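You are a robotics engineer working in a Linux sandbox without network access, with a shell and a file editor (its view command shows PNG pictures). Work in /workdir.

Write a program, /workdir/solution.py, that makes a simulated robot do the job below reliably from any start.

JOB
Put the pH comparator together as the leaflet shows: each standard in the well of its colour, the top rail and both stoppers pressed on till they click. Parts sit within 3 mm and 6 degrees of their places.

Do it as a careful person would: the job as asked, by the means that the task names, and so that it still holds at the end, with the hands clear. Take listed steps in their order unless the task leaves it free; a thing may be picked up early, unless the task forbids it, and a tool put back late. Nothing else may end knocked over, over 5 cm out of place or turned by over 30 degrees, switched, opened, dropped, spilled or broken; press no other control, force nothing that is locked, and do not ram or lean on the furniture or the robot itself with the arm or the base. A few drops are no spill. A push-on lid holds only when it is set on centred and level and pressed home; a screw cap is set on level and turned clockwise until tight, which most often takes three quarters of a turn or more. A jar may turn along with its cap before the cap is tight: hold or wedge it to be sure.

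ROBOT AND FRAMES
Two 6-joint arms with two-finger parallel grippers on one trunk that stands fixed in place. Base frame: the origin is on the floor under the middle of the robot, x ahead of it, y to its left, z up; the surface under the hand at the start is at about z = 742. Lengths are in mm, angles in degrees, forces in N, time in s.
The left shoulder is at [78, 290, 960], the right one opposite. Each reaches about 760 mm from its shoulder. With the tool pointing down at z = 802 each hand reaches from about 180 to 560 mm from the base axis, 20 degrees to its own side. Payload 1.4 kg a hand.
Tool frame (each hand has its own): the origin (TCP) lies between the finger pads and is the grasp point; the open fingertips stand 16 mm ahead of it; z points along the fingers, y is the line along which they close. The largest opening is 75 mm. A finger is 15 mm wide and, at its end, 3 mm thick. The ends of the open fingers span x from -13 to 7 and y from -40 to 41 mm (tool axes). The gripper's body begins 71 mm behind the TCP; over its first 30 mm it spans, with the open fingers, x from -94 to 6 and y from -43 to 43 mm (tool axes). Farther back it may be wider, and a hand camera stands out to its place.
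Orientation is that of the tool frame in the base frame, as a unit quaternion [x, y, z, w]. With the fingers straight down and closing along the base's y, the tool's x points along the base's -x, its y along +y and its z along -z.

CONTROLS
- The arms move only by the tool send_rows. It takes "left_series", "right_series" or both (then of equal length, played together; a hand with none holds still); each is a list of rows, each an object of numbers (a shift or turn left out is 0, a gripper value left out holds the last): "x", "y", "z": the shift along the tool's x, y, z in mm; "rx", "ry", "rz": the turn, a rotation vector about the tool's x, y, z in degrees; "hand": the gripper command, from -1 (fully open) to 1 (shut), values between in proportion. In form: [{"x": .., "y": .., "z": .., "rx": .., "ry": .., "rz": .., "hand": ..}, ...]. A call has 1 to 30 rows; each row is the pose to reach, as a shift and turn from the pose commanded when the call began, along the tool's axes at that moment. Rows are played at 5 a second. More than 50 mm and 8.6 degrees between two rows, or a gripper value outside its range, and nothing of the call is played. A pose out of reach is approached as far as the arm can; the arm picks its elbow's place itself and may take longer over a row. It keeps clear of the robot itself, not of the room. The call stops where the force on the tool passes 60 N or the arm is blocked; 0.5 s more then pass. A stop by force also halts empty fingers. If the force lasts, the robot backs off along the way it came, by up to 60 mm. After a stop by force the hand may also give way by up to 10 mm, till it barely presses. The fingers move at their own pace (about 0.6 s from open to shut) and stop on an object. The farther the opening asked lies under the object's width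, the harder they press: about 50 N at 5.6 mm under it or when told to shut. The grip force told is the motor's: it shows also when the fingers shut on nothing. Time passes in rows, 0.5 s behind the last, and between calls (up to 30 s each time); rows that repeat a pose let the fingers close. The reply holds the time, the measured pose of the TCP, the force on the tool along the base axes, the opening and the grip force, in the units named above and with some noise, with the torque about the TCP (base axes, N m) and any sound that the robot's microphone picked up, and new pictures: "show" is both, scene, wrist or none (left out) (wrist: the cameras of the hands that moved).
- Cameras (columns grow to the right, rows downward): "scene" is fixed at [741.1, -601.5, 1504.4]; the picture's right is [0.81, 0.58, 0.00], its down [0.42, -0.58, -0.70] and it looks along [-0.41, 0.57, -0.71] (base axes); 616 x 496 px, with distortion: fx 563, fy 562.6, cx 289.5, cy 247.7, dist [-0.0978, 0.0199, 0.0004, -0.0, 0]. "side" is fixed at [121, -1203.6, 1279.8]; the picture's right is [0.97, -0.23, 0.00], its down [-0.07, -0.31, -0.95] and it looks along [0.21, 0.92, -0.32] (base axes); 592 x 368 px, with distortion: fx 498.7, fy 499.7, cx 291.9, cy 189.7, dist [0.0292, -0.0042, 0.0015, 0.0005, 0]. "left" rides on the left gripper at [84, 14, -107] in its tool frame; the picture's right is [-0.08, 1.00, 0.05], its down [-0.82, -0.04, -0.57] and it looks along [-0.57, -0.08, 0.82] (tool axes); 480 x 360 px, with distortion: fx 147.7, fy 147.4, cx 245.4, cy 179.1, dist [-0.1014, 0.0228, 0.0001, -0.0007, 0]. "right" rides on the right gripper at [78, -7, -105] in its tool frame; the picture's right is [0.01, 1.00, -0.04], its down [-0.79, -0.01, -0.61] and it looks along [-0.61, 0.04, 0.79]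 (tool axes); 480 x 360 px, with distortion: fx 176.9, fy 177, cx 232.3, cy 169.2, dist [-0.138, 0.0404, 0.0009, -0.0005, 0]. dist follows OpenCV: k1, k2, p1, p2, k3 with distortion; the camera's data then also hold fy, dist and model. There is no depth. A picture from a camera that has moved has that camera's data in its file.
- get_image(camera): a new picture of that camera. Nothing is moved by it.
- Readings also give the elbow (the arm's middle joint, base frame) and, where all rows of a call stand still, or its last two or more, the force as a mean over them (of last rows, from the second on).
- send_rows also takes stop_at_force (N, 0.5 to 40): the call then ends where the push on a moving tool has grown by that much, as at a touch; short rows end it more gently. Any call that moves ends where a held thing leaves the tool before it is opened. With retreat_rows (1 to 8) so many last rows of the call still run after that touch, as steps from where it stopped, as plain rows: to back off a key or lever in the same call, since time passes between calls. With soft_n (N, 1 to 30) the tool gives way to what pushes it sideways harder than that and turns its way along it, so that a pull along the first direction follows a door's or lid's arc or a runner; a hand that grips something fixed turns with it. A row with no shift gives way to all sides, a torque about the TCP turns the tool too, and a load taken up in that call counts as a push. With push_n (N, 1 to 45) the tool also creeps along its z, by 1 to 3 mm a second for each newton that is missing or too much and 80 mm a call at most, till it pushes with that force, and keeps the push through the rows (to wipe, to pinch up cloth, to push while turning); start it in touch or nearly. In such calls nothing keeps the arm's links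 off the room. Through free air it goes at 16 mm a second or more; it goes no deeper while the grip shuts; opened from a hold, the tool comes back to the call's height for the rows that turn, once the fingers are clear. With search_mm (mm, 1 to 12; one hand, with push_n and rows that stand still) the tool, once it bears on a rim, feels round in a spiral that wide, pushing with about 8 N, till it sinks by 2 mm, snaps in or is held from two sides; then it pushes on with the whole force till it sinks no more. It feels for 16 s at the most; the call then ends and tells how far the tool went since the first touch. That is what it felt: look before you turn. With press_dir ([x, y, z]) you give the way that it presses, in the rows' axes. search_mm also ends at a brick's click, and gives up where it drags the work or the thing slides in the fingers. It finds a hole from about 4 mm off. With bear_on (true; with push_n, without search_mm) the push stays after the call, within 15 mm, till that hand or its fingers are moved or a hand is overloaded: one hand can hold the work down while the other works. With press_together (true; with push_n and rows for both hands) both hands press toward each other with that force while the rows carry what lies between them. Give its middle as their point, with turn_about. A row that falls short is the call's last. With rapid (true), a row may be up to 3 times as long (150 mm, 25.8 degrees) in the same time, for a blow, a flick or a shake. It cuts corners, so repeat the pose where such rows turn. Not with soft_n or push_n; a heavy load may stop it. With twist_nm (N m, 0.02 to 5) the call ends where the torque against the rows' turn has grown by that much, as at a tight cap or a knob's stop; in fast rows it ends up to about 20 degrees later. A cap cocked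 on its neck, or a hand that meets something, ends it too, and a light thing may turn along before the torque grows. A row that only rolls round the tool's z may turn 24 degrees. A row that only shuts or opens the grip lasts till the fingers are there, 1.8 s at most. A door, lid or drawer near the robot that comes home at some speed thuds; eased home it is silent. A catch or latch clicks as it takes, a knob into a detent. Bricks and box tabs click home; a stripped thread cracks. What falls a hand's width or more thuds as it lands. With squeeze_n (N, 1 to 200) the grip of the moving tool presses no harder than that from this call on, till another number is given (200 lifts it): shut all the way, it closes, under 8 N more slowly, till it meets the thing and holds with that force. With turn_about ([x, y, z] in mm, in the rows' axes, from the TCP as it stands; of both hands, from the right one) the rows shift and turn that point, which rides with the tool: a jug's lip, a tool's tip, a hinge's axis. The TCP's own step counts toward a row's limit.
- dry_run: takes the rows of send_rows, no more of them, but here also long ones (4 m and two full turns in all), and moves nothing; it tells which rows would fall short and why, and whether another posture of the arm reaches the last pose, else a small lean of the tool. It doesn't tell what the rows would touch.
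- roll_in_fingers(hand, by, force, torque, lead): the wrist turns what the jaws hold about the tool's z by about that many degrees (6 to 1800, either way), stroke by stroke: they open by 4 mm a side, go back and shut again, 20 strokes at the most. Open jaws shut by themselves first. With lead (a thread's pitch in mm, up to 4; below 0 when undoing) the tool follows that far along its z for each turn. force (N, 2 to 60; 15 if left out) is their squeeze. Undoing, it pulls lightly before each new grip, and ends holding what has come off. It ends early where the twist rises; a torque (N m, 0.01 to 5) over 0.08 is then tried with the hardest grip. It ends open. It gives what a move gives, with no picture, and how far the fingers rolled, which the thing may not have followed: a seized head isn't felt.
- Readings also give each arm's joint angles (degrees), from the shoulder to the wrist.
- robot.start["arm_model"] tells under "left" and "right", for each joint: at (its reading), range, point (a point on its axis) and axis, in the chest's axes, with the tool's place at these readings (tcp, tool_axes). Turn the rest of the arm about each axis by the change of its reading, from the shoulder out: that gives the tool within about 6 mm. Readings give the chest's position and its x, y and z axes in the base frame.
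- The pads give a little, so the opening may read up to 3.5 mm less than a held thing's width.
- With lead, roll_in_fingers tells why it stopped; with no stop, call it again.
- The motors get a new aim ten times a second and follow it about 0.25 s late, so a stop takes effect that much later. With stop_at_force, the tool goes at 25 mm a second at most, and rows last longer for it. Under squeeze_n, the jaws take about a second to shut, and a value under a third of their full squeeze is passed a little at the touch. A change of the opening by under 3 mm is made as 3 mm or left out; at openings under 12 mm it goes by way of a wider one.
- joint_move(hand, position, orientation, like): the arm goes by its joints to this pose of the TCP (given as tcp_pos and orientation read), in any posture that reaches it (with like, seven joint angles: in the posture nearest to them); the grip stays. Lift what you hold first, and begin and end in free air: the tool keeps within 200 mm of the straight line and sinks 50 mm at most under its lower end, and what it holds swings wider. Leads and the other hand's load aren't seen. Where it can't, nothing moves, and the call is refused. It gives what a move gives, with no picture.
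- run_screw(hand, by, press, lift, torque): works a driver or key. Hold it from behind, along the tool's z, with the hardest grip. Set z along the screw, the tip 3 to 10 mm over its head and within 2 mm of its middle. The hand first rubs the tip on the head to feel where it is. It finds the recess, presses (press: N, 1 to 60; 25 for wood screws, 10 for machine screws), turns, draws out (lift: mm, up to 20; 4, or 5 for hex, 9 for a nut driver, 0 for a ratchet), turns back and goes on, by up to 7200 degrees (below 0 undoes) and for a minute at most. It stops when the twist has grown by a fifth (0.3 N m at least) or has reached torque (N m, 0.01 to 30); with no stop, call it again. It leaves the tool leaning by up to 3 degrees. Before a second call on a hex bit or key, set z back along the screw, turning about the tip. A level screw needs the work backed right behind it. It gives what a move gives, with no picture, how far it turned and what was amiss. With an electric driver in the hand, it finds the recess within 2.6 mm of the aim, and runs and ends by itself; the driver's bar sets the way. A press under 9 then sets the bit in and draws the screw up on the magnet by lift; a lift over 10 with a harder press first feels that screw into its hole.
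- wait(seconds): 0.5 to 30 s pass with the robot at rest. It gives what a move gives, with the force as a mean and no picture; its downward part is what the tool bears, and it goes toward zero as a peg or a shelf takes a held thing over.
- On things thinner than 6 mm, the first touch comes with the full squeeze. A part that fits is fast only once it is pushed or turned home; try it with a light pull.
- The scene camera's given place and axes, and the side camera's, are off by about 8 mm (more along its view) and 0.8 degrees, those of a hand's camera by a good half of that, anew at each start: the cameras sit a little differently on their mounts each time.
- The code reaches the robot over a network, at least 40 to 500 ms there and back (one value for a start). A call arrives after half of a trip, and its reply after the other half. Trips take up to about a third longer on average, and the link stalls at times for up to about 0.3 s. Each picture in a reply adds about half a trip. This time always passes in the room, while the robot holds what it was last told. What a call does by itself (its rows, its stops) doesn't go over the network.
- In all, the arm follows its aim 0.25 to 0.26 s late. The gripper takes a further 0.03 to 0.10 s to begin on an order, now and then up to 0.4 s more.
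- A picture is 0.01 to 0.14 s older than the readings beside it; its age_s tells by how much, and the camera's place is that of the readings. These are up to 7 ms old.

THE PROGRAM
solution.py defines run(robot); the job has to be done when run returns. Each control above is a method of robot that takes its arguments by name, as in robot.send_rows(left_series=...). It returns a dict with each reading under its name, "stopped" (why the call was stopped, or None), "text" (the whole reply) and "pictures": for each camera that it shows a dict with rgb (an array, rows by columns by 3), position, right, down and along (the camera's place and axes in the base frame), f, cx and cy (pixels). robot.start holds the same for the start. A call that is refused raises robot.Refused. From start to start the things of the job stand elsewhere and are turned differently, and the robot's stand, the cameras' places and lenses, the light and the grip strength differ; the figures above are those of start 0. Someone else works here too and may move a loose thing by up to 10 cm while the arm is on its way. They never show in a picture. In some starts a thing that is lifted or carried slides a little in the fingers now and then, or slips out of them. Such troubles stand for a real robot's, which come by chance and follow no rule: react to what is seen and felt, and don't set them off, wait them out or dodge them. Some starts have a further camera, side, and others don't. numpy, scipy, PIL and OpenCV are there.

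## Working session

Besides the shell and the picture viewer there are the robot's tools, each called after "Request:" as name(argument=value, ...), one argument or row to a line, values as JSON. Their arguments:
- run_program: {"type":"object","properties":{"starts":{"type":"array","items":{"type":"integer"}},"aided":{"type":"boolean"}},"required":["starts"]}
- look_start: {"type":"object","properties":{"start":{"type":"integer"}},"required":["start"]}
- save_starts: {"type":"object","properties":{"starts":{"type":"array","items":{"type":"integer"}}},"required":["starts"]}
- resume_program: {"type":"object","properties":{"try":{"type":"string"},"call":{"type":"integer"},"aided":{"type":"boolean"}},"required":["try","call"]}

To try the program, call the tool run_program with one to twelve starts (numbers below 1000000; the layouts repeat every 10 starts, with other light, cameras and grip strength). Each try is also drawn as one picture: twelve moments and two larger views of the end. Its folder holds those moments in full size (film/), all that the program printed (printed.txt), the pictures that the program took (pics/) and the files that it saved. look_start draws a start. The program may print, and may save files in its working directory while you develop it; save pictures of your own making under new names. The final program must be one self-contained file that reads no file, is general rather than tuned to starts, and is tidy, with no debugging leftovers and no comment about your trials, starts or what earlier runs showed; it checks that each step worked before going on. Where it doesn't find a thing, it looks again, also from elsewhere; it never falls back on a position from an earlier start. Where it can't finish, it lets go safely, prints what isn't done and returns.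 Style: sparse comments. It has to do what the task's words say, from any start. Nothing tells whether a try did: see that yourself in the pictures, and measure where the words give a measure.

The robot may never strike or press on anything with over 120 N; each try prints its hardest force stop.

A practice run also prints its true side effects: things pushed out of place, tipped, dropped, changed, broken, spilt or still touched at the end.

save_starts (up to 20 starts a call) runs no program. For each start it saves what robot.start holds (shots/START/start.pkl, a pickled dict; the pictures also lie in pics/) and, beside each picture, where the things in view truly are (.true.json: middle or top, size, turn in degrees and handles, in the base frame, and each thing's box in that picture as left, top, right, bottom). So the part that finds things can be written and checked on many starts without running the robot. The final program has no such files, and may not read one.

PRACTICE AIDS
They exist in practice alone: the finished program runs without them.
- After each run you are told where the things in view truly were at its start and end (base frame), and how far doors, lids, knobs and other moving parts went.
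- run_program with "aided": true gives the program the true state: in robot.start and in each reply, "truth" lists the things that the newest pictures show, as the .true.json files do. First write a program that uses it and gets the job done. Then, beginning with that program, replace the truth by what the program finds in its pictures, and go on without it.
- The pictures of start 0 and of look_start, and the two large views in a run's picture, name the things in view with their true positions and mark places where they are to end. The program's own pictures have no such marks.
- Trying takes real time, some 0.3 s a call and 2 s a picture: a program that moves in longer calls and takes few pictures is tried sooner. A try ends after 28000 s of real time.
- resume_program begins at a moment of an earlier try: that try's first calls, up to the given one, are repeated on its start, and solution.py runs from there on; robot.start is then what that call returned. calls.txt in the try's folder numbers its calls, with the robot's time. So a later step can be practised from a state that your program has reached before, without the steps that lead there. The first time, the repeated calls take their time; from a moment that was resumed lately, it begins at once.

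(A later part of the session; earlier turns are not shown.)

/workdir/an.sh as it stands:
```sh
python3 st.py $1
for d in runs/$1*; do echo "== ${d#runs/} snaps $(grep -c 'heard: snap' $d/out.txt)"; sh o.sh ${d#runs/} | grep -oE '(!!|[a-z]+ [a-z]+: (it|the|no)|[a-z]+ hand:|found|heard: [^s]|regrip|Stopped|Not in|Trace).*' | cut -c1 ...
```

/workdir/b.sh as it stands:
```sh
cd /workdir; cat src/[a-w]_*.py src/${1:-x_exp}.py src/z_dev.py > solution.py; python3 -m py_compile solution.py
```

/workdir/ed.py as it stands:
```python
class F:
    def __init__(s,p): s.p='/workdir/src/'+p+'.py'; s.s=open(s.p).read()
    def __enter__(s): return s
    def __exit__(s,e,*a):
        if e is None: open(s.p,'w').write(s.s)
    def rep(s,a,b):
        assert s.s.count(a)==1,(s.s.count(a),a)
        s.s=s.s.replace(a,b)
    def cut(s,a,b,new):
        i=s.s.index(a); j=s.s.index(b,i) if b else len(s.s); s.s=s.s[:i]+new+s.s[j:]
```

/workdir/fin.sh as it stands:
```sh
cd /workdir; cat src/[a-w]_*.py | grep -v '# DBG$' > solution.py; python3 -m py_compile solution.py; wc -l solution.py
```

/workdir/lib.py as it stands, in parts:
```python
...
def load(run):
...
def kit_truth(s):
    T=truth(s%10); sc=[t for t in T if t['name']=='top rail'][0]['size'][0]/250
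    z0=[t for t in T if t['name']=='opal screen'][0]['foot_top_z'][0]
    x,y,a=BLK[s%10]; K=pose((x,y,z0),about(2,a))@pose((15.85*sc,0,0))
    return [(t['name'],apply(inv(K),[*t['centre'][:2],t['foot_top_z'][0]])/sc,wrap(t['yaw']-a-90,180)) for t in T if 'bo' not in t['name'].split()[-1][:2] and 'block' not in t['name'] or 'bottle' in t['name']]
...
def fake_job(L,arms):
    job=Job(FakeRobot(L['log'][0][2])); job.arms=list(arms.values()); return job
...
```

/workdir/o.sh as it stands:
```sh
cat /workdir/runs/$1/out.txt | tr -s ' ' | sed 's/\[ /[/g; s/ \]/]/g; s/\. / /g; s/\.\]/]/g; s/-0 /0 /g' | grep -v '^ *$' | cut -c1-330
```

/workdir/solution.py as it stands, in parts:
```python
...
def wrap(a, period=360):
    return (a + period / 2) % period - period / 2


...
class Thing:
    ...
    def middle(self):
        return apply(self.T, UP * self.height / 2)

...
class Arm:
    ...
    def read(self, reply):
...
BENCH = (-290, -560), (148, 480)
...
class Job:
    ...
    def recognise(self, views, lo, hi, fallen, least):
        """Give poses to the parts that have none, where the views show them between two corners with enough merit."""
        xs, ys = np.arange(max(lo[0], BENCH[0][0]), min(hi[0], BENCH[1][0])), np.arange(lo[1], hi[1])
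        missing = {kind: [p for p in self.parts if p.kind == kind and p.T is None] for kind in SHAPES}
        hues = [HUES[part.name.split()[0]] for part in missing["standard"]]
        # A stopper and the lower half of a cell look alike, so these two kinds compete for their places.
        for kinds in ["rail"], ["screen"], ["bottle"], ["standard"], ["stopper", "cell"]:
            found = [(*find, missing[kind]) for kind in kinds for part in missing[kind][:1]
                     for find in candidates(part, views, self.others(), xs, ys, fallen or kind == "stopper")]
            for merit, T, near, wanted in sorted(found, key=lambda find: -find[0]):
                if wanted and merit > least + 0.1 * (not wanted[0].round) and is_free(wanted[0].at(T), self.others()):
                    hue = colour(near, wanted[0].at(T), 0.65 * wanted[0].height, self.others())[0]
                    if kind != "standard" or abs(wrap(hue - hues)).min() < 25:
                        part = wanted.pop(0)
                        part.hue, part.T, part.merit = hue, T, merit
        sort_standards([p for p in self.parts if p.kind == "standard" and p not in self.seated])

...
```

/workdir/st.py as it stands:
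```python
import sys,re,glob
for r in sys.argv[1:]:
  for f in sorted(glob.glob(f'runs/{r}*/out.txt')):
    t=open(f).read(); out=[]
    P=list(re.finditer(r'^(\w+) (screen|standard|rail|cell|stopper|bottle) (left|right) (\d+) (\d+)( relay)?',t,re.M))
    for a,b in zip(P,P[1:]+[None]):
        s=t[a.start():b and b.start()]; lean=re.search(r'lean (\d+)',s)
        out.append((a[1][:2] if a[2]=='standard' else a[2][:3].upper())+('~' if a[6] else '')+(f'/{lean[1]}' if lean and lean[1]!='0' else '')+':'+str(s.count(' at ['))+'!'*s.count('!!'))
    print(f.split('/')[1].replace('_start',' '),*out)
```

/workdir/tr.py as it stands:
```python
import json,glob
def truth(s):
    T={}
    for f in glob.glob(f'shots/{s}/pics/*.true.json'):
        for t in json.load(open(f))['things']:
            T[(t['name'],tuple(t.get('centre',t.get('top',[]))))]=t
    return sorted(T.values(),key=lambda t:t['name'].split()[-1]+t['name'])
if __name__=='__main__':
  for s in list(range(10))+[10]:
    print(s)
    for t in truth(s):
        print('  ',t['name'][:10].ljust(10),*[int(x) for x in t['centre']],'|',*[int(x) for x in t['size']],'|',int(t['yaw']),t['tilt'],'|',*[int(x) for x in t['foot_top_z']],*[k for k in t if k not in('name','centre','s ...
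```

```bash
cd /workdir && export OMP_NUM_THREADS=1 OPENBLAS_NUM_THREADS=1; python3 - <<'E'
from ed import *
with F('f_job') as f:
    f.rep('if kind != "standard" or abs(wrap(hue - hues))','if "standard" not in kinds or abs(wrap(hue - hues))')
E
sh fin.sh; python3 -m pyflakes solution.py 2>&1 | head; cat > names.py <<'E'
import dis,builtins,types,re
src=open('/workdir/solution.py').read(); code=compile(src,'s','exec'); g={}; exec(code,g)
used=set();attrs=set()
def walk(c):
    for i in dis.get_instructions(c):
        if i.opname in('LOAD_GLOBAL','LOAD_NAME'):
            used.add(i.argval)
            if i.argval not in g and not hasattr(builtins,i.argval): print('UNDEFINED',c.co_name,i.argval)
        if i.opname in('LOAD_ATTR','LOAD_METHOD'): attrs.add(i.argval)
    for k in c.co_consts:
        if isinstance(k,types.CodeType): walk(k)
walk(code)
print('unused',[k for k in g if k not in used and not k.startswith('__')])
print('unused methods',[m for k,v in g.items() if isinstance(v,type) and v.__module__=='builtins' for m in vars(v) if not m.startswith('__') and m not in attrs])
print('long',[n+1 for n,l in enumerate(src.split('\n')) if len(l)>120])
E
python3 names.py; cat > t8.py <<'E'
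from lib import *
for run in sys.argv[1:]:
    L,V,arms=load(run); job=fake_job(L,arms); s=int(run.split('start')[1])
    first=[k for k,v in enumerate(V) if len(v.parts)>=5]; V=V[:first[0]] if first else V
    V=[v for k,v in enumerate(V) if v.support or k>=len(V)-21]
    job.recognise(V,*BENCH,False,0.15); T=kit_truth(s); out=[]
    for p in job.parts:
        c=[t for t in T if (t[0]==p.name if p.kind=='standard' else p.kind==t[0].split()[-1])]
        out.append(None if p.T is None else round(min(norm(t[1][:2]-p.middle[:2]) for t in c)))
    print(run,out,[round(float(p.merit),2) for p in job.parts[9:]])
E
(python3 t8.py runs/051_start1[357][0-3] > v/o1 2>&1 &  python3 t8.py runs/051_start17[4-9] runs/050_start151 > v/o2 2>&1; wait); cat v/o1 v/o2
```

```text
1942 solution.py
python3.13: No module named pyflakes
unused ['run']
unused methods []
long []
runs/051_start132 [1, 1, 1, 1, 1, 1, 1, 1, 1, 1, 0, 1, 1, 2] [0.5, 0.49, 0.61, 0.59, 0.46]
runs/051_start151 [3, 1, 2, 2, 1, 2, 2, 1, 2, 2, 2, 2, 5, 2] [0.5, 0.37, 0.6, 0.16, 0.35]
runs/051_start152 [1, 1, 1, 1, 1, 1, 1, 1, 1, 0, 1, 1, 1, 2] [0.51, 0.45, 0.64, 0.62, 0.37]
runs/051_start170 [1, 1, 2, 1, 1, 1, 1, 1, 0, 2, 1, 1, 1, 1] [0.47, 0.43, 0.64, 0.58, 0.43]
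runs/051_start171 [2, 1, 2, 1, 1, 2, 2, 1, 1, 2, 2, 2, 2, 2] [0.5, 0.26, 0.57, 0.3, 0.25]
runs/051_start173 [2, 0, 1, 1, 1, 1, 1, 1, 1, 2, 2, 1, 2, 3] [0.55, 0.42, 0.65, 0.49, 0.52]
runs/051_start174 [0, 2, 1, 1, 1, 1, 1, 2, 1, 0, 0, 0, 1, 0] [0.47, 0.37, 0.51, 0.23, 0.31]
runs/051_start175 [1, 0, 0, 1, 1, 0, 0, 1, 0, 1, 1, 1, 1, 1] [0.55, 0.54, 0.67, 0.62, 0.35]
runs/051_start176 [2, 1, 2, 1, 1, 1, 2, 1, 1, 2, 2, 2, 2, 3] [0.34, 0.33, 0.66, 0.65, 0.48]
runs/051_start177 [1, 1, 1, 1, 1, 1, 1, 1, 1, 1, 1, 1, 1, 1] [0.66, 0.29, 0.46, 0.44, 0.39]
runs/051_start178 [1, 2, 2, 3, 2, 2, 2, 3, 1, 2, 1, 1, 2, 3] [0.59, 0.42, 0.6, 0.49, 0.35]
runs/051_start179 [1, 1, 2, 1, 1, 1, 1, 1, 1, 1, 0, 1, 0, 1] [0.64, 0.53, 0.59, 0.5, 0.53]
runs/050_start151 [2, 1, 2, 2, 1, 2, 2, 1, 2, 2, 2, 2, 5, 2] [0.52, 0.38, 0.61, 0.19, 0.37]
```

```bash
cd /workdir && sh b.sh x_full
```

```text
(no output)
```

Request:
run_program(
  starts=[132,152,151,170,171,173,174,175,176,177,178,179],
)

```text
start 132: the program ran to its end; ended at 1590 s after 552 calls; force stops 0; side effects: none; picture: runs/052_start132/film.png
truly, at the start (base frame, mm): green standard middle [553.0, 108.0, 766.0], turned 160.0 degrees; purple standard middle [452.0, 87.0, 766.0], turned 24.0 degrees; orange standard middle [503.0, 59.0, 766.0], turned -43.0 degrees; blue standard middle [510.0, 146.0, 766.0], turned -131.0 degrees; red standard middle [566.0, 144.0, 766.0], turned 142.0 degrees; teal standard middle [464.0, 126.0, 766.0], turned 79.0 degrees; yellow standard middle [608.0, 164.0, 766.0], turned -37.0 degrees; opal screen middle [436.0, -396.0, 766.0], turned 88.0 degrees; comparator cell middle [465.0, -494.0, 762.0], turned 161.0 degrees; comparator cell middle [416.0, -218.0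, 762.0], turned -73.0 degrees; indicator bottle middle [550.0, -542.0, 757.0], turned 23.0 degrees; top rail middle [453.0, -158.0, 751.0], turned 88.0 degrees; cell stopper middle [537.0, -327.0, 747.0], turned -16.0 degrees; cell stopper middle [486.0, -244.0, 747.0], turned 77.0 degrees; brown work board middle [561.0, -155.0, 742.0], turned -92.0 degrees
truly, at the end (base frame, mm): green standard middle [580.0, -158.0, 774.0], turned 112.0 degrees; purple standard middle [563.0, -246.0, 774.0], turned -35.0 degrees; orange standard middle [591.0, -99.0, 774.0], turned -92.0 degrees; blue standard middle [569.0, -216.0, 774.0], turned 171.0 degrees; red standard middle [597.0, -70.0, 774.0], turned 156.0 degrees; teal standard middle [574.0, -187.0, 774.0], turned 21.0 degrees; yellow standard middle [585.0, -129.0, 774.0], turned -55.0 degrees; opal screen middle [595.0, -160.0, 773.0], turned -101.0 degrees; comparator cell middle [543.0, -136.0, 769.0], turned -167.0 degrees; comparator cell middle [554.0, -77.0, 769.0], turned -62.0 degrees; indicator bottle middle [528.0, -217.0, 772.0], turned 54.0 degrees; top rail middle [580.0, -158.0, 806.0], turned -101.0 degrees; cell stopper middle [543.0, -135.0, 796.0], turned 96.0 degrees; cell stopper middle [554.0, -77.0, 796.0], turned 119.0 degrees
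DONE cpu 151 pics 110

start 152: the program ran to its end; ended at 1632 s after 563 calls; force stops 0; side effects: none; picture: runs/052_start152/film.png
truly, at the start (base frame, mm): green standard middle [553.0, 108.0, 766.0], turned 160.0 degrees; purple standard middle [452.0, 87.0, 766.0], turned 24.0 degrees; orange standard middle [503.0, 59.0, 766.0], turned -43.0 degrees; blue standard middle [510.0, 146.0, 766.0], turned -131.0 degrees; red standard middle [566.0, 144.0, 766.0], turned 142.0 degrees; teal standard middle [464.0, 126.0, 766.0], turned 78.0 degrees; yellow standard middle [608.0, 164.0, 766.0], turned -37.0 degrees; opal screen middle [436.0, -396.0, 766.0], turned 88.0 degrees; comparator cell middle [465.0, -494.0, 762.0], turned 161.0 degrees; comparator cell middle [416.0, -218.0, 762.0], turned -73.0 degrees; indicator bottle middle [550.0, -542.0, 757.0], turned 23.0 degrees; top rail middle [453.0, -158.0, 751.0], turned 88.0 degrees; cell stopper middle [537.0, -327.0, 747.0], turned -16.0 degrees; cell stopper middle [486.0, -244.0, 747.0], turned 77.0 degrees
truly, at the end (base frame, mm): green standard middle [594.0, -157.0, 774.0], turned 117.0 degrees; purple standard middle [585.0, -246.0, 774.0], turned -30.0 degrees; orange standard middle [599.0, -98.0, 774.0], turned -87.0 degrees; blue standard middle [588.0, -217.0, 774.0], turned 176.0 degrees; red standard middle [602.0, -68.0, 774.0], turned 118.0 degrees; teal standard middle [591.0, -187.0, 774.0], turned 25.0 degrees; yellow standard middle [596.0, -128.0, 774.0], turned -60.0 degrees; opal screen middle [608.0, -159.0, 773.0], turned -95.0 degrees; comparator cell middle [560.0, -78.0, 769.0], turned -153.0 degrees; comparator cell middle [554.0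, -138.0, 769.0], turned -75.0 degrees; indicator bottle middle [546.0, -221.0, 772.0], turned 50.0 degrees; top rail middle [593.0, -157.0, 806.0], turned 85.0 degrees; cell stopper middle [554.0, -138.0, 796.0], turned 92.0 degrees; cell stopper middle [560.0, -78.0, 796.0], turned 114.0 degrees
DONE cpu 150 pics 112

start 151: the program ran to its end; ended at 1349 s after 547 calls; force stops 0; side effects: none; picture: runs/052_start151/film.png
truly, at the start (base frame, mm): green standard middle [527.0, 326.0, 770.0], turned -56.0 degrees; purple standard middle [563.0, 368.0, 770.0], turned 59.0 degrees; orange standard middle [464.0, 378.0, 770.0], turned 34.0 degrees; blue standard middle [519.0, 386.0, 770.0], turned -36.0 degrees; red standard middle [416.0, 311.0, 770.0], turned -153.0 degrees; teal standard middle [383.0, 365.0, 770.0], turned 88.0 degrees; yellow standard middle [472.0, 318.0, 770.0], turned -47.0 degrees; opal screen middle [482.0, -166.0, 769.0], turned 98.0 degrees; comparator cell middle [452.0, -141.0, 765.0], turned 152.0 degrees; comparator cell middle [546.0, -194.0, 765.0], turned 168.0 degrees; indicator bottle middle [604.0, -293.0, 761.0], turned 162.0 degrees; top rail middle [419.0, 170.0, 751.0], turned 108.0 degrees; cell stopper middle [674.0, -158.0, 750.0], turned -10.0 degrees; cell stopper middle [544.0, -299.0, 743.0], turned -167.0 degrees
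truly, at the end (base frame, mm): green standard middle [586.0, 93.0, 777.0], turned -40.0 degrees; purple standard middle [608.0, 6.0, 777.0], turned 66.0 degrees; orange standard middle [571.0, 151.0, 777.0], turned 41.0 degrees; blue standard middle [600.0, 35.0, 777.0], turned -29.0 degrees; red standard middle [563.0, 180.0, 777.0], turned -136.0 degrees; teal standard middle [593.0, 64.0, 777.0], turned 65.0 degrees; yellow standard middle [578.0, 121.0, 777.0], turned -30.0 degrees; opal screen middle [600.0, 96.0, 776.0], turned 104.0 degrees; comparator cell middle [528.0, 155.0, 773.0], turned -172.0 degrees; comparator cell middle [543.0, 97.0, 773.0], turned -165.0 degrees; indicator bottle middle [563.0, 19.0, 775.0], turned -161.0 degrees; top rail middle [585.0, 93.0, 809.0], turned 104.0 degrees; cell stopper middle [543.0, 97.0, 799.0], turned 17.0 degrees; cell stopper middle [528.0, 155.0, 799.0], turned -121.0 degrees
DONE cpu 131 pics 109

start 170: the program ran to its end; ended at 1262 s after 516 calls; force stops 0; side effects: none; picture: runs/052_start170/film.png
truly, at the start (base frame, mm): green standard middle [468.0, 286.0, 780.0], turned -167.0 degrees; purple standard middle [301.0, 206.0, 780.0], turned 159.0 degrees; orange standard middle [352.0, 274.0, 780.0], turned -172.0 degrees; blue standard middle [295.0, 268.0, 780.0], turned -149.0 degrees; red standard middle [417.0, 218.0, 780.0], turned 113.0 degrees; teal standard middle [407.0, 254.0, 780.0], turned 72.0 degrees; yellow standard middle [359.0, 212.0, 780.0], turned 149.0 degrees; opal screen middle [332.0, -287.0, 779.0], turned -81.0 degrees; comparator cell middle [510.0, -260.0, 775.0], turned -117.0 degrees; comparator cell middle [464.0, -303.0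, 775.0], turned -138.0 degrees; indicator bottle middle [545.0, -316.0, 778.0], turned 158.0 degrees; top rail middle [342.0, -24.0, 764.0], turned -86.0 degrees; cell stopper middle [365.0, -193.0, 760.0], turned -65.0 degrees; cell stopper middle [382.0, -99.0, 760.0], turned 8.0 degrees; brown work board middle [446.0, -28.0, 755.0], turned -84.0 degrees; comparator block middle [472.0, -25.0, 785.0], turned -84.0 degrees
truly, at the end (base frame, mm): green standard middle [489.0, -24.0, 788.0], turned -157.0 degrees; purple standard middle [499.0, -116.0, 788.0], turned 89.0 degrees; orange standard middle [483.0, 37.0, 788.0], turned -132.0 degrees; blue standard middle [496.0, -85.0, 788.0], turned 141.0 degrees; red standard middle [479.0, 68.0, 788.0], turned 143.0 degrees; yellow standard middle [486.0, 7.0, 788.0], turned -161.0 degrees; opal screen middle [504.0, -23.0, 787.0], turned 96.0 degrees; comparator cell middle [446.0, -13.0, 783.0], turned -97.0 degrees; comparator cell middle [440.0, 49.0, 783.0], turned -97.0 degrees; indicator bottle middle [454.0, -97.0, 786.0], turned 178.0 degrees; top rail middle [489.0, -24.0, 821.0], turned -84.0 degrees; cell stopper middle [446.0, -13.0, 810.0], turned -66.0 degrees; cell stopper middle [440.0, 49.0, 810.0], turned 28.0 degrees
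DONE cpu 118 pics 106

start 171: the program ran to its end; ended at 1558 s after 593 calls; force stops 0; side effects: none; picture: runs/052_start171/film.png
truly, at the start (base frame, mm): green standard middle [527.0, 326.0, 770.0], turned -56.0 degrees; purple standard middle [563.0, 368.0, 770.0], turned 59.0 degrees; orange standard middle [464.0, 378.0, 770.0], turned 34.0 degrees; blue standard middle [519.0, 386.0, 770.0], turned -36.0 degrees; red standard middle [416.0, 311.0, 770.0], turned -153.0 degrees; teal standard middle [383.0, 365.0, 770.0], turned 88.0 degrees; yellow standard middle [472.0, 318.0, 770.0], turned -47.0 degrees; opal screen middle [482.0, -166.0, 769.0], turned 98.0 degrees; comparator cell middle [452.0, -141.0, 765.0], turned 152.0 degrees; comparator cell middle [546.0, -194.0, 765.0], turned 168.0 degrees; indicator bottle middle [604.0, -293.0, 761.0], turned 162.0 degrees; top rail middle [419.0, 170.0, 751.0], turned 108.0 degrees; cell stopper middle [674.0, -158.0, 750.0], turned -10.0 degrees; cell stopper middle [544.0, -299.0, 743.0], turned -167.0 degrees
truly, at the end (base frame, mm): green standard middle [588.0, 95.0, 777.0], turned -41.0 degrees; purple standard middle [609.0, 7.0, 777.0], turned 76.0 degrees; orange standard middle [574.0, 152.0, 777.0], turned 39.0 degrees; blue standard middle [602.0, 36.0, 777.0], turned -31.0 degrees; red standard middle [567.0, 181.0, 777.0], turned -127.0 degrees; teal standard middle [595.0, 65.0, 777.0], turned 64.0 degrees; yellow standard middle [581.0, 123.0, 777.0], turned -31.0 degrees; opal screen middle [602.0, 97.0, 776.0], turned 103.0 degrees; comparator cell middle [532.0, 157.0, 773.0], turned -172.0 degrees; comparator cell middle [546.0, 100.0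, 773.0], turned -155.0 degrees; indicator bottle middle [565.0, 20.0, 775.0], turned -162.0 degrees; top rail middle [588.0, 94.0, 809.0], turned 103.0 degrees; cell stopper middle [546.0, 100.0, 799.0], turned 25.0 degrees; cell stopper middle [532.0, 157.0, 799.0], turned -122.0 degrees
DONE cpu 118 pics 111

start 173: the program ran to its end; ended at 1537 s after 632 calls; force stops 0; side effects: none; picture: runs/052_start173/film.png
truly, at the start (base frame, mm): green standard middle [438.0, 276.0, 782.0], turned 120.0 degrees; purple standard middle [562.0, 246.0, 782.0], turned -86.0 degrees; orange standard middle [558.0, 306.0, 782.0], turned -140.0 degrees; blue standard middle [604.0, 336.0, 782.0], turned 45.0 degrees; red standard middle [486.0, 323.0, 782.0], turned -20.0 degrees; teal standard middle [496.0, 266.0, 782.0], turned -31.0 degrees; yellow standard middle [451.0, 239.0, 782.0], turned 77.0 degrees; opal screen middle [490.0, -255.0, 781.0], turned 107.0 degrees; comparator cell middle [543.0, -324.0, 777.0], turned 74.0 degrees; comparator cell middle [440.0, -342.0, 770.0], turned 47.0 degrees; indicator bottle middle [630.0, -398.0, 773.0], turned 150.0 degrees; top rail middle [501.0, 215.0, 760.0], turned 6.0 degrees; cell stopper middle [526.0, -164.0, 762.0], turned 165.0 degrees; cell stopper middle [425.0, -122.0, 755.0], turned -49.0 degrees; brown work board middle [583.0, 11.0, 758.0], turned -86.0 degrees; comparator block middle [607.0, 12.0, 786.0], turned -86.0 degrees
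truly, at the end (base frame, mm): green standard middle [604.0, 11.0, 789.0], turned 129.0 degrees; purple standard middle [625.0, -75.0, 789.0], turned -75.0 degrees; orange standard middle [590.0, 68.0, 789.0], turned -131.0 degrees; blue standard middle [618.0, -47.0, 789.0], turned 45.0 degrees; red standard middle [583.0, 97.0, 789.0], turned -10.0 degrees; teal standard middle [611.0, -18.0, 789.0], turned -31.0 degrees; yellow standard middle [597.0, 39.0, 789.0], turned 96.0 degrees; opal screen middle [618.0, 14.0, 788.0], turned 104.0 degrees; comparator cell middle [561.0, 16.0, 785.0], turned 113.0 degrees; comparator cell middle [548.0, 73.0, 785.0], turned 90.0 degrees; indicator bottle middle [581.0, -63.0, 787.0], turned 179.0 degrees; top rail middle [604.0, 11.0, 821.0], turned -76.0 degrees; cell stopper middle [561.0, 16.0, 811.0], turned -155.0 degrees; cell stopper middle [548.0, 73.0, 811.0], turned -69.0 degrees
DONE cpu 138 pics 122

start 174: the program ran to its end; ended at 1500 s after 604 calls; force stops 0; side effects: none; picture: runs/052_start174/film.png
truly, at the start (base frame, mm): green standard middle [379.0, 253.0, 768.0], turned 15.0 degrees; purple standard middle [419.0, 327.0, 768.0], turned -93.0 degrees; orange standard middle [323.0, 240.0, 768.0], turned 67.0 degrees; blue standard middle [364.0, 313.0, 768.0], turned 87.0 degrees; red standard middle [251.0, 262.0, 768.0], turned 76.0 degrees; teal standard middle [268.0, 226.0, 768.0], turned 75.0 degrees; yellow standard middle [309.0, 300.0, 768.0], turned 163.0 degrees; opal screen middle [403.0, -250.0, 767.0], turned 100.0 degrees; comparator cell middle [369.0, -128.0, 763.0], turned 130.0 degrees; comparator cell middle [531.0, -214.0, 763.0], turned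 61.0 degrees; indicator bottle middle [591.0, -258.0, 766.0], turned -95.0 degrees; top rail middle [308.0, 72.0, 751.0], turned -68.0 degrees; cell stopper middle [408.0, -385.0, 740.0], turned -42.0 degrees; cell stopper middle [308.0, -151.0, 740.0], turned -133.0 degrees; brown work board middle [442.0, 19.0, 743.0], turned -76.0 degrees; comparator block middle [466.0, 25.0, 772.0], turned -76.0 degrees
truly, at the end (base frame, mm): green standard middle [485.0, 28.0, 775.0], turned 47.0 degrees; purple standard middle [507.0, -60.0, 775.0], turned -92.0 degrees; orange standard middle [470.0, 87.0, 775.0], turned 137.0 degrees; blue standard middle [500.0, -31.0, 775.0], turned 77.0 degrees; red standard middle [462.0, 117.0, 775.0], turned 156.0 degrees; teal standard middle [492.0, -1.0, 775.0], turned 4.0 degrees; yellow standard middle [477.0, 58.0, 775.0], turned -116.0 degrees; opal screen middle [500.0, 31.0, 774.0], turned 104.0 degrees; comparator cell middle [442.0, 33.0, 770.0], turned 120.0 degrees; comparator cell middle [427.0, 92.0, 770.0], turned 90.0 degrees; indicator bottle middle [462.0, -48.0, 773.0], turned -65.0 degrees; top rail middle [485.0, 28.0, 808.0], turned -76.0 degrees; cell stopper middle [427.0, 92.0, 797.0], turned 47.0 degrees; cell stopper middle [442.0, 33.0, 797.0], turned -3.0 degrees
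DONE cpu 247 pics 130

start 175: the program ran to its end; ended at 1454 s after 543 calls; force stops 0; side effects: none; picture: runs/052_start175/film.png
truly, at the start (base frame, mm): green standard middle [335.0, 217.0, 783.0], turned 12.0 degrees; purple standard middle [400.0, 162.0, 783.0], turned -66.0 degrees; orange standard middle [457.0, 169.0, 783.0], turned -68.0 degrees; blue standard middle [463.0, 211.0, 783.0], turned -41.0 degrees; red standard middle [401.0, 203.0, 783.0], turned -50.0 degrees; teal standard middle [342.0, 155.0, 783.0], turned -113.0 degrees; yellow standard middle [507.0, 238.0, 783.0], turned 179.0 degrees; opal screen middle [404.0, -339.0, 782.0], turned 97.0 degrees; comparator cell middle [352.0, -188.0, 778.0], turned -4.0 degrees; comparator cell middle [509.0, -337.0, 778.0], turned 38.0 degrees; indicator bottle middle [513.0, -471.0, 773.0], turned -177.0 degrees; top rail middle [398.0, -69.0, 766.0], turned 97.0 degrees; cell stopper middle [430.0, -306.0, 762.0], turned -54.0 degrees; cell stopper middle [536.0, -245.0, 762.0], turned 114.0 degrees; brown work board middle [492.0, -74.0, 758.0], turned -83.0 degrees; comparator block middle [517.0, -71.0, 787.0], turned -83.0 degrees
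truly, at the end (base frame, mm): green standard middle [516.0, -73.0, 790.0], turned -42.0 degrees; purple standard middle [519.0, -165.0, 790.0], turned -121.0 degrees; orange standard middle [513.0, -12.0, 790.0], turned -53.0 degrees; blue standard middle [518.0, -134.0, 790.0], turned -96.0 degrees; red standard middle [512.0, 19.0, 790.0], turned -25.0 degrees; teal standard middle [517.0, -103.0, 790.0], turned -168.0 degrees; yellow standard middle [514.0, -42.0, 790.0], turned -176.0 degrees; opal screen middle [531.0, -72.0, 789.0], turned -88.0 degrees; comparator cell middle [471.0, 2.0, 785.0], turned -12.0 degrees; comparator cell middle [473.0, -59.0, 785.0], turned 64.0 degrees; indicator bottle middle [477.0, -143.0, 788.0], turned -142.0 degrees; top rail middle [515.0, -73.0, 823.0], turned 92.0 degrees; cell stopper middle [471.0, 2.0, 812.0], turned -19.0 degrees; cell stopper middle [473.0, -59.0, 812.0], turned 49.0 degrees
DONE cpu 256 pics 115

start 176: the program ran to its end; ended at 1415 s after 537 calls; force stops 0; side effects: none; picture: runs/052_start176/film.png
truly, at the start (base frame, mm): green standard middle [330.0, 269.0, 782.0], turned -92.0 degrees; purple standard middle [356.0, 233.0, 782.0], turned -80.0 degrees; orange standard middle [288.0, 195.0, 782.0], turned -154.0 degrees; blue standard middle [288.0, 284.0, 782.0], turned 19.0 degrees; red standard middle [411.0, 215.0, 782.0], turned 111.0 degrees; teal standard middle [459.0, 315.0, 782.0], turned 42.0 degrees; yellow standard middle [402.0, 305.0, 782.0], turned 64.0 degrees; opal screen middle [381.0, -255.0, 781.0], turned 95.0 degrees; comparator cell middle [433.0, -367.0, 777.0], turned -125.0 degrees; comparator cell middle [563.0, -254.0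, 777.0], turned 128.0 degrees; indicator bottle middle [472.0, -406.0, 772.0], turned 41.0 degrees; top rail middle [348.0, -6.0, 765.0], turned 107.0 degrees; cell stopper middle [512.0, -152.0, 761.0], turned 18.0 degrees; cell stopper middle [412.0, -235.0, 761.0], turned 15.0 degrees; brown work board middle [462.0, 3.0, 757.0], turned -80.0 degrees; comparator block middle [486.0, 7.0, 786.0], turned -80.0 degrees
truly, at the end (base frame, mm): green standard middle [503.0, 10.0, 789.0], turned -31.0 degrees; purple standard middle [520.0, -80.0, 789.0], turned -130.0 degrees; orange standard middle [492.0, 71.0, 789.0], turned -74.0 degrees; blue standard middle [514.0, -50.0, 789.0], turned -41.0 degrees; red standard middle [486.0, 101.0, 789.0], turned 151.0 degrees; teal standard middle [509.0, -20.0, 789.0], turned 33.0 degrees; yellow standard middle [497.0, 40.0, 789.0], turned 74.0 degrees; opal screen middle [518.0, 13.0, 788.0], turned 100.0 degrees; comparator cell middle [448.0, 79.0, 784.0], turned -74.0 degrees; comparator cell middle [460.0, 18.0, 784.0], turned 159.0 degrees; indicator bottle middle [475.0, -65.0, 787.0], turned 70.0 degrees; top rail middle [503.0, 10.0, 822.0], turned 100.0 degrees; cell stopper middle [448.0, 79.0, 811.0], turned 9.0 degrees; cell stopper middle [460.0, 18.0, 811.0], turned 46.0 degrees
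DONE cpu 172 pics 113

start 177: the program ran to its end; ended at 1180 s after 448 calls; force stops 0; side effects: none; picture: runs/052_start177/film.png
truly, at the start (base frame, mm): green standard middle [472.0, 45.0, 768.0], turned 61.0 degrees; purple standard middle [528.0, 38.0, 768.0], turned 63.0 degrees; orange standard middle [472.0, 135.0, 768.0], turned -129.0 degrees; blue standard middle [396.0, 71.0, 768.0], turned 177.0 degrees; red standard middle [423.0, 113.0, 768.0], turned 40.0 degrees; teal standard middle [592.0, 92.0, 768.0], turned 168.0 degrees; yellow standard middle [533.0, 127.0, 768.0], turned 70.0 degrees; opal screen middle [355.0, -434.0, 767.0], turned 83.0 degrees; comparator cell middle [376.0, -578.0, 756.0], turned 18.0 degrees; comparator cell middle [423.0, -366.0, 764.0], turned -118.0 degrees; indicator bottle middle [483.0, -545.0, 766.0], turned -101.0 degrees; top rail middle [416.0, -106.0, 752.0], turned -83.0 degrees; cell stopper middle [324.0, -269.0, 741.0], turned 39.0 degrees; cell stopper middle [308.0, -523.0, 748.0], turned -28.0 degrees; brown work board middle [503.0, -202.0, 744.0], turned -97.0 degrees; comparator block middle [528.0, -205.0, 773.0], turned -97.0 degrees
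truly, at the end (base frame, mm): green standard middle [546.0, -207.0, 776.0], turned 10.0 degrees; purple standard middle [534.0, -297.0, 776.0], turned 15.0 degrees; orange standard middle [554.0, -146.0, 776.0], turned -178.0 degrees; blue standard middle [538.0, -267.0, 776.0], turned 126.0 degrees; red standard middle [558.0, -116.0, 776.0], turned -1.0 degrees; teal standard middle [542.0, -237.0, 776.0], turned 117.0 degrees; yellow standard middle [550.0, -176.0, 776.0], turned 20.0 degrees; opal screen middle [561.0, -208.0, 775.0], turned -98.0 degrees; comparator cell middle [516.0, -127.0, 771.0], turned 77.0 degrees; comparator cell middle [507.0, -186.0, 771.0], turned -107.0 degrees; indicator bottle middle [496.0, -269.0, 774.0], turned -81.0 degrees; top rail middle [546.0, -207.0, 808.0], turned 82.0 degrees; cell stopper middle [507.0, -186.0, 798.0], turned 69.0 degrees; cell stopper middle [516.0, -127.0, 798.0], turned 61.0 degrees; comparator block middle [530.0, -205.0, 773.0], turned -98.0 degrees; brown work board middle [503.0, -202.0, 744.0], turned -97.0 degrees
DONE cpu 138 pics 105

start 178: the program ran to its end; ended at 1216 s after 496 calls; force stops 0; side effects: none; picture: runs/052_start178/film.png
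truly, at the start (base frame, mm): green standard middle [327.0, 181.0, 770.0], turned -56.0 degrees; purple standard middle [384.0, 240.0, 770.0], turned -79.0 degrees; orange standard middle [381.0, 202.0, 770.0], turned 115.0 degrees; blue standard middle [495.0, 237.0, 770.0], turned -127.0 degrees; red standard middle [440.0, 238.0, 770.0], turned 7.0 degrees; teal standard middle [329.0, 241.0, 770.0], turned 31.0 degrees; yellow standard middle [438.0, 178.0, 770.0], turned 2.0 degrees; opal screen middle [316.0, -298.0, 769.0], turned 89.0 degrees; comparator cell middle [522.0, -360.0, 766.0], turned 114.0 degrees; comparator cell middle [352.0, -267.0, 766.0], turned 4.0 degrees; indicator bottle middle [378.0, -491.0, 761.0], turned -137.0 degrees; top rail middle [340.0, -37.0, 755.0], turned 89.0 degrees; cell stopper middle [414.0, -346.0, 751.0], turned -151.0 degrees; cell stopper middle [307.0, -48.0, 751.0], turned 30.0 degrees; comparator block middle [461.0, -59.0, 775.0], turned -91.0 degrees; brown work board middle [437.0, -58.0, 746.0], turned -91.0 degrees
truly, at the end (base frame, mm): purple standard middle [476.0, -148.0, 778.0], turned -149.0 degrees; orange standard middle [480.0, -1.0, 778.0], turned 145.0 degrees; blue standard middle [477.0, -119.0, 778.0], turned -127.0 degrees; red standard middle [481.0, 29.0, 778.0], turned 26.0 degrees; teal standard middle [478.0, -90.0, 778.0], turned 91.0 degrees; yellow standard middle [479.0, -31.0, 778.0], turned 21.0 degrees; opal screen middle [493.0, -61.0, 777.0], turned 88.0 degrees; comparator cell middle [441.0, 15.0, 773.0], turned 155.0 degrees; comparator cell middle [439.0, -43.0, 773.0], turned -7.0 degrees; indicator bottle middle [437.0, -126.0, 776.0], turned -98.0 degrees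; top rail middle [478.0, -60.0, 809.0], turned 88.0 degrees; cell stopper middle [441.0, 15.0, 799.0], turned -103.0 degrees; cell stopper middle [439.0, -43.0, 799.0], turned -10.0 degrees
DONE cpu 121 pics 103

start 179: the program ran to its end; ended at 1494 s after 559 calls; force stops 0; side effects: none; picture: runs/052_start179/film.png
truly, at the start (base frame, mm): green standard middle [478.0, 34.0, 772.0], turned -117.0 degrees; purple standard middle [596.0, 16.0, 772.0], turned -5.0 degrees; orange standard middle [537.0, 25.0, 772.0], turned -94.0 degrees; blue standard middle [462.0, 88.0, 772.0], turned 154.0 degrees; red standard middle [603.0, 107.0, 772.0], turned 154.0 degrees; teal standard middle [665.0, 70.0, 772.0], turned -161.0 degrees; yellow standard middle [547.0, 89.0, 772.0], turned 173.0 degrees; opal screen middle [397.0, -474.0, 771.0], turned 81.0 degrees; comparator cell middle [465.0, -402.0, 767.0], turned -130.0 degrees; comparator cell middle [384.0, -369.0, 767.0], turned -36.0 degrees; indicator bottle middle [458.0, -519.0, 770.0], turned -126.0 degrees; top rail middle [447.0, -191.0, 755.0], turned 76.0 degrees; cell stopper middle [392.0, -250.0, 751.0], turned -67.0 degrees; cell stopper middle [438.0, -483.0, 751.0], turned -135.0 degrees; brown work board middle [561.0, -236.0, 746.0], turned -99.0 degrees; comparator block middle [586.0, -240.0, 777.0], turned -99.0 degrees
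truly, at the end (base frame, mm): green standard middle [582.0, -241.0, 780.0], turned -172.0 degrees; purple standard middle [561.0, -334.0, 780.0], turned -59.0 degrees; orange standard middle [597.0, -179.0, 780.0], turned -137.0 degrees; blue standard middle [568.0, -303.0, 780.0], turned 100.0 degrees; red standard middle [604.0, -148.0, 780.0], turned 110.0 degrees; teal standard middle [575.0, -272.0, 780.0], turned 135.0 degrees; yellow standard middle [590.0, -210.0, 780.0], turned 119.0 degrees; opal screen middle [598.0, -244.0, 779.0], turned -103.0 degrees; comparator cell middle [544.0, -216.0, 775.0], turned -115.0 degrees; comparator cell middle [559.0, -154.0, 775.0], turned 11.0 degrees; indicator bottle middle [524.0, -301.0, 778.0], turned -101.0 degrees; top rail middle [582.0, -241.0, 814.0], turned 77.0 degrees; cell stopper middle [559.0, -154.0, 803.0], turned -31.0 degrees; cell stopper middle [544.0, -216.0, 803.0], turned -80.0 degrees; comparator block middle [566.0, -237.0, 777.0], turned -103.0 degrees
DONE cpu 165 pics 119
```

```bash
cd /workdir; cp -r src dev/src_ctx11a; sh an.sh 052; grep -h SLID runs/052*/out.txt | sed 's/.*SLID/SLID/' | cut -c1-150
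```

```text
052 132 SCR:1 pu:2 bl:2 te:1 gr:1 ye:1 or:2 re:1 RAI:1 CEL:1 CEL:1 STO:1 STO:1 BOT:1
052 151 SCR:1 pu:1 bl:2 te:2 gr:1 ye:1 or:1 re:1 RAI/3:2 CEL:1 CEL:1 STO:1 STO:1 BOT:1
052 152 SCR/9:1 pu:1 bl:1 te:1 gr:1 ye:2 or:2 re:1 RAI/3:1 CEL:1 CEL:4 STO:1 STO:1 BOT:1
052 170 SCR:1 pu:1 bl:2 te:1 gr:2 ye:1 or:1 re:1 RAI:1 CEL:2 CEL:3 STO:1 STO:1 BOT:1
052 171 SCR:1 pu:1 bl:1 te:2 gr:6 ye:1 or:2 re:1 RAI/3:1 CEL:1 CEL:1 STO:1 STO:1 BOT:2
052 173 SCR:1 pu:11 bl:1 te:2 gr:2 ye:6 or:1 re:1 RAI/3:1 CEL:1 CEL:1 STO:1 STO:1 BOT:1
052 174 SCR:1 pu:1 bl:11 te:2 gr:1 ye:1 or:1 re:1 RAI:0 RAI~/36:1 RAI:1 CEL:1 CEL:1 STO:1 STO:1 BOT:1
052 175 SCR:2 pu:1 bl:1 te:1 gr:1 ye:1 or:1 re:1 RAI:0 RAI~/36:1 RAI:1 CEL:1 CEL:1 STO:1 STO:1 BOT:1
052 176 SCR:1 pu:2 bl:1 te:1 gr:1 ye:1 or:2 re:1 RAI:0 RAI:1 CEL:1 CEL:1 STO:3 STO:3 BOT:1
052 177 SCR:1 pu:2 bl:1 te:1 gr:3 ye:1 or:1 re:1 RAI:1 CEL:2 CEL:1 STO:1 STO:1 BOT:1
052 178 SCR:1 pu:1 bl:1 te:1 gr:1 ye:1 or:1 re:1 RAI:1 CEL:1 CEL:1 STO:1 STO:1 BOT:1
052 179 SCR:1 pu:3 bl:2 te~:1 te:1 gr:1 ye:1 or:1 re:1 RAI:2 CEL:1 CEL:1 STO:1 STO:3 BOT:1
== 052_start132 snaps 3

== 052_start151 snaps 3

== 052_start152 snaps 3

== 052_start170 snaps 3

== 052_start171 snaps 3

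== 052_start173 snaps 3

== 052_start174 snaps 3
 1 top rail: it isn't where it was| 1 found [-165 81 10] 90 -176| 1 found [-136 18 13] 0 0|
== 052_start175 snaps 3
 1 regrip [0.1 2.5 2.7 -0.5 0.1 -0] | 1 top rail: it wasn't between the fingers| 1 found [-96 59 8] 90 0| 1 found [-140 -3 14] 0 -1|
== 052_start176 snaps 3
 1 right hand: the part slipped out| 1 found [-151 12 13] 0 8|
== 052_start177 snaps 3

== 052_start178 snaps 3

== 052_start179 snaps 3
 1 found [-157 298 29] 0 0|
SLID right 17 -38 [-17.9  -0.7   4.2] [ 7.  -0.2 -0.8] seen [-11.5  -0.5  -4.1]
SLID right 17 -36 [-16.6   1.2   5. ] [ 7.9 -0.2  0.1] seen [-25.9   0.1  -8.1]
SLID left 23 -38 [-22.9  -0.4   4.5] [ 6.7 -1.  -0.2] seen [-18.2   0.1   6.5]
SLID right 17 -38 [-14.4  -0.3   4.9] [ 9.5  1.1 -0.1] seen [-8.9 -0.6 -2.9]
SLID right 17 -42 [-29.7   0.2   1.6] [6.2 0.7 0. ] seen [-8.9 -0.3 -3.1]
SLID right 16 -40 [-12.6   1.6  15.1] [7.  1.2 1.5] seen [-9.  -0.7 -3. ]
SLID left 23 -38 [-21.3  -0.5   5.2] [ 6.2 -1.6  1. ] seen [-17.3  -0.5   5.9]
SLID left 35 -44 [-33.4  -1.    2.9] [ 6.  -1.4  0. ] seen [-1.2  0.4  0.5]
SLID left 32 -48 [-28.8  -1.7   5.5] [ 7.  -1.1 -0.9] seen [-23.9   1.8   8.5]
SLID right 17 -50 [-22.8  -0.6   6.1] [ 6.3  2.2 -0.2] seen [-19.5  -0.6  -5. ]
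SLID right 17 -62 [-35.6   0.2   6.7] [8.  0.1 0.5] seen [-30.9  -0.1  -7.7]
SLID right 5 39.27609652399043 [18.1 -5.6  1.8] [-7.8 -0.4  1.3] seen [-19.3  -1.6  -4.3]
```

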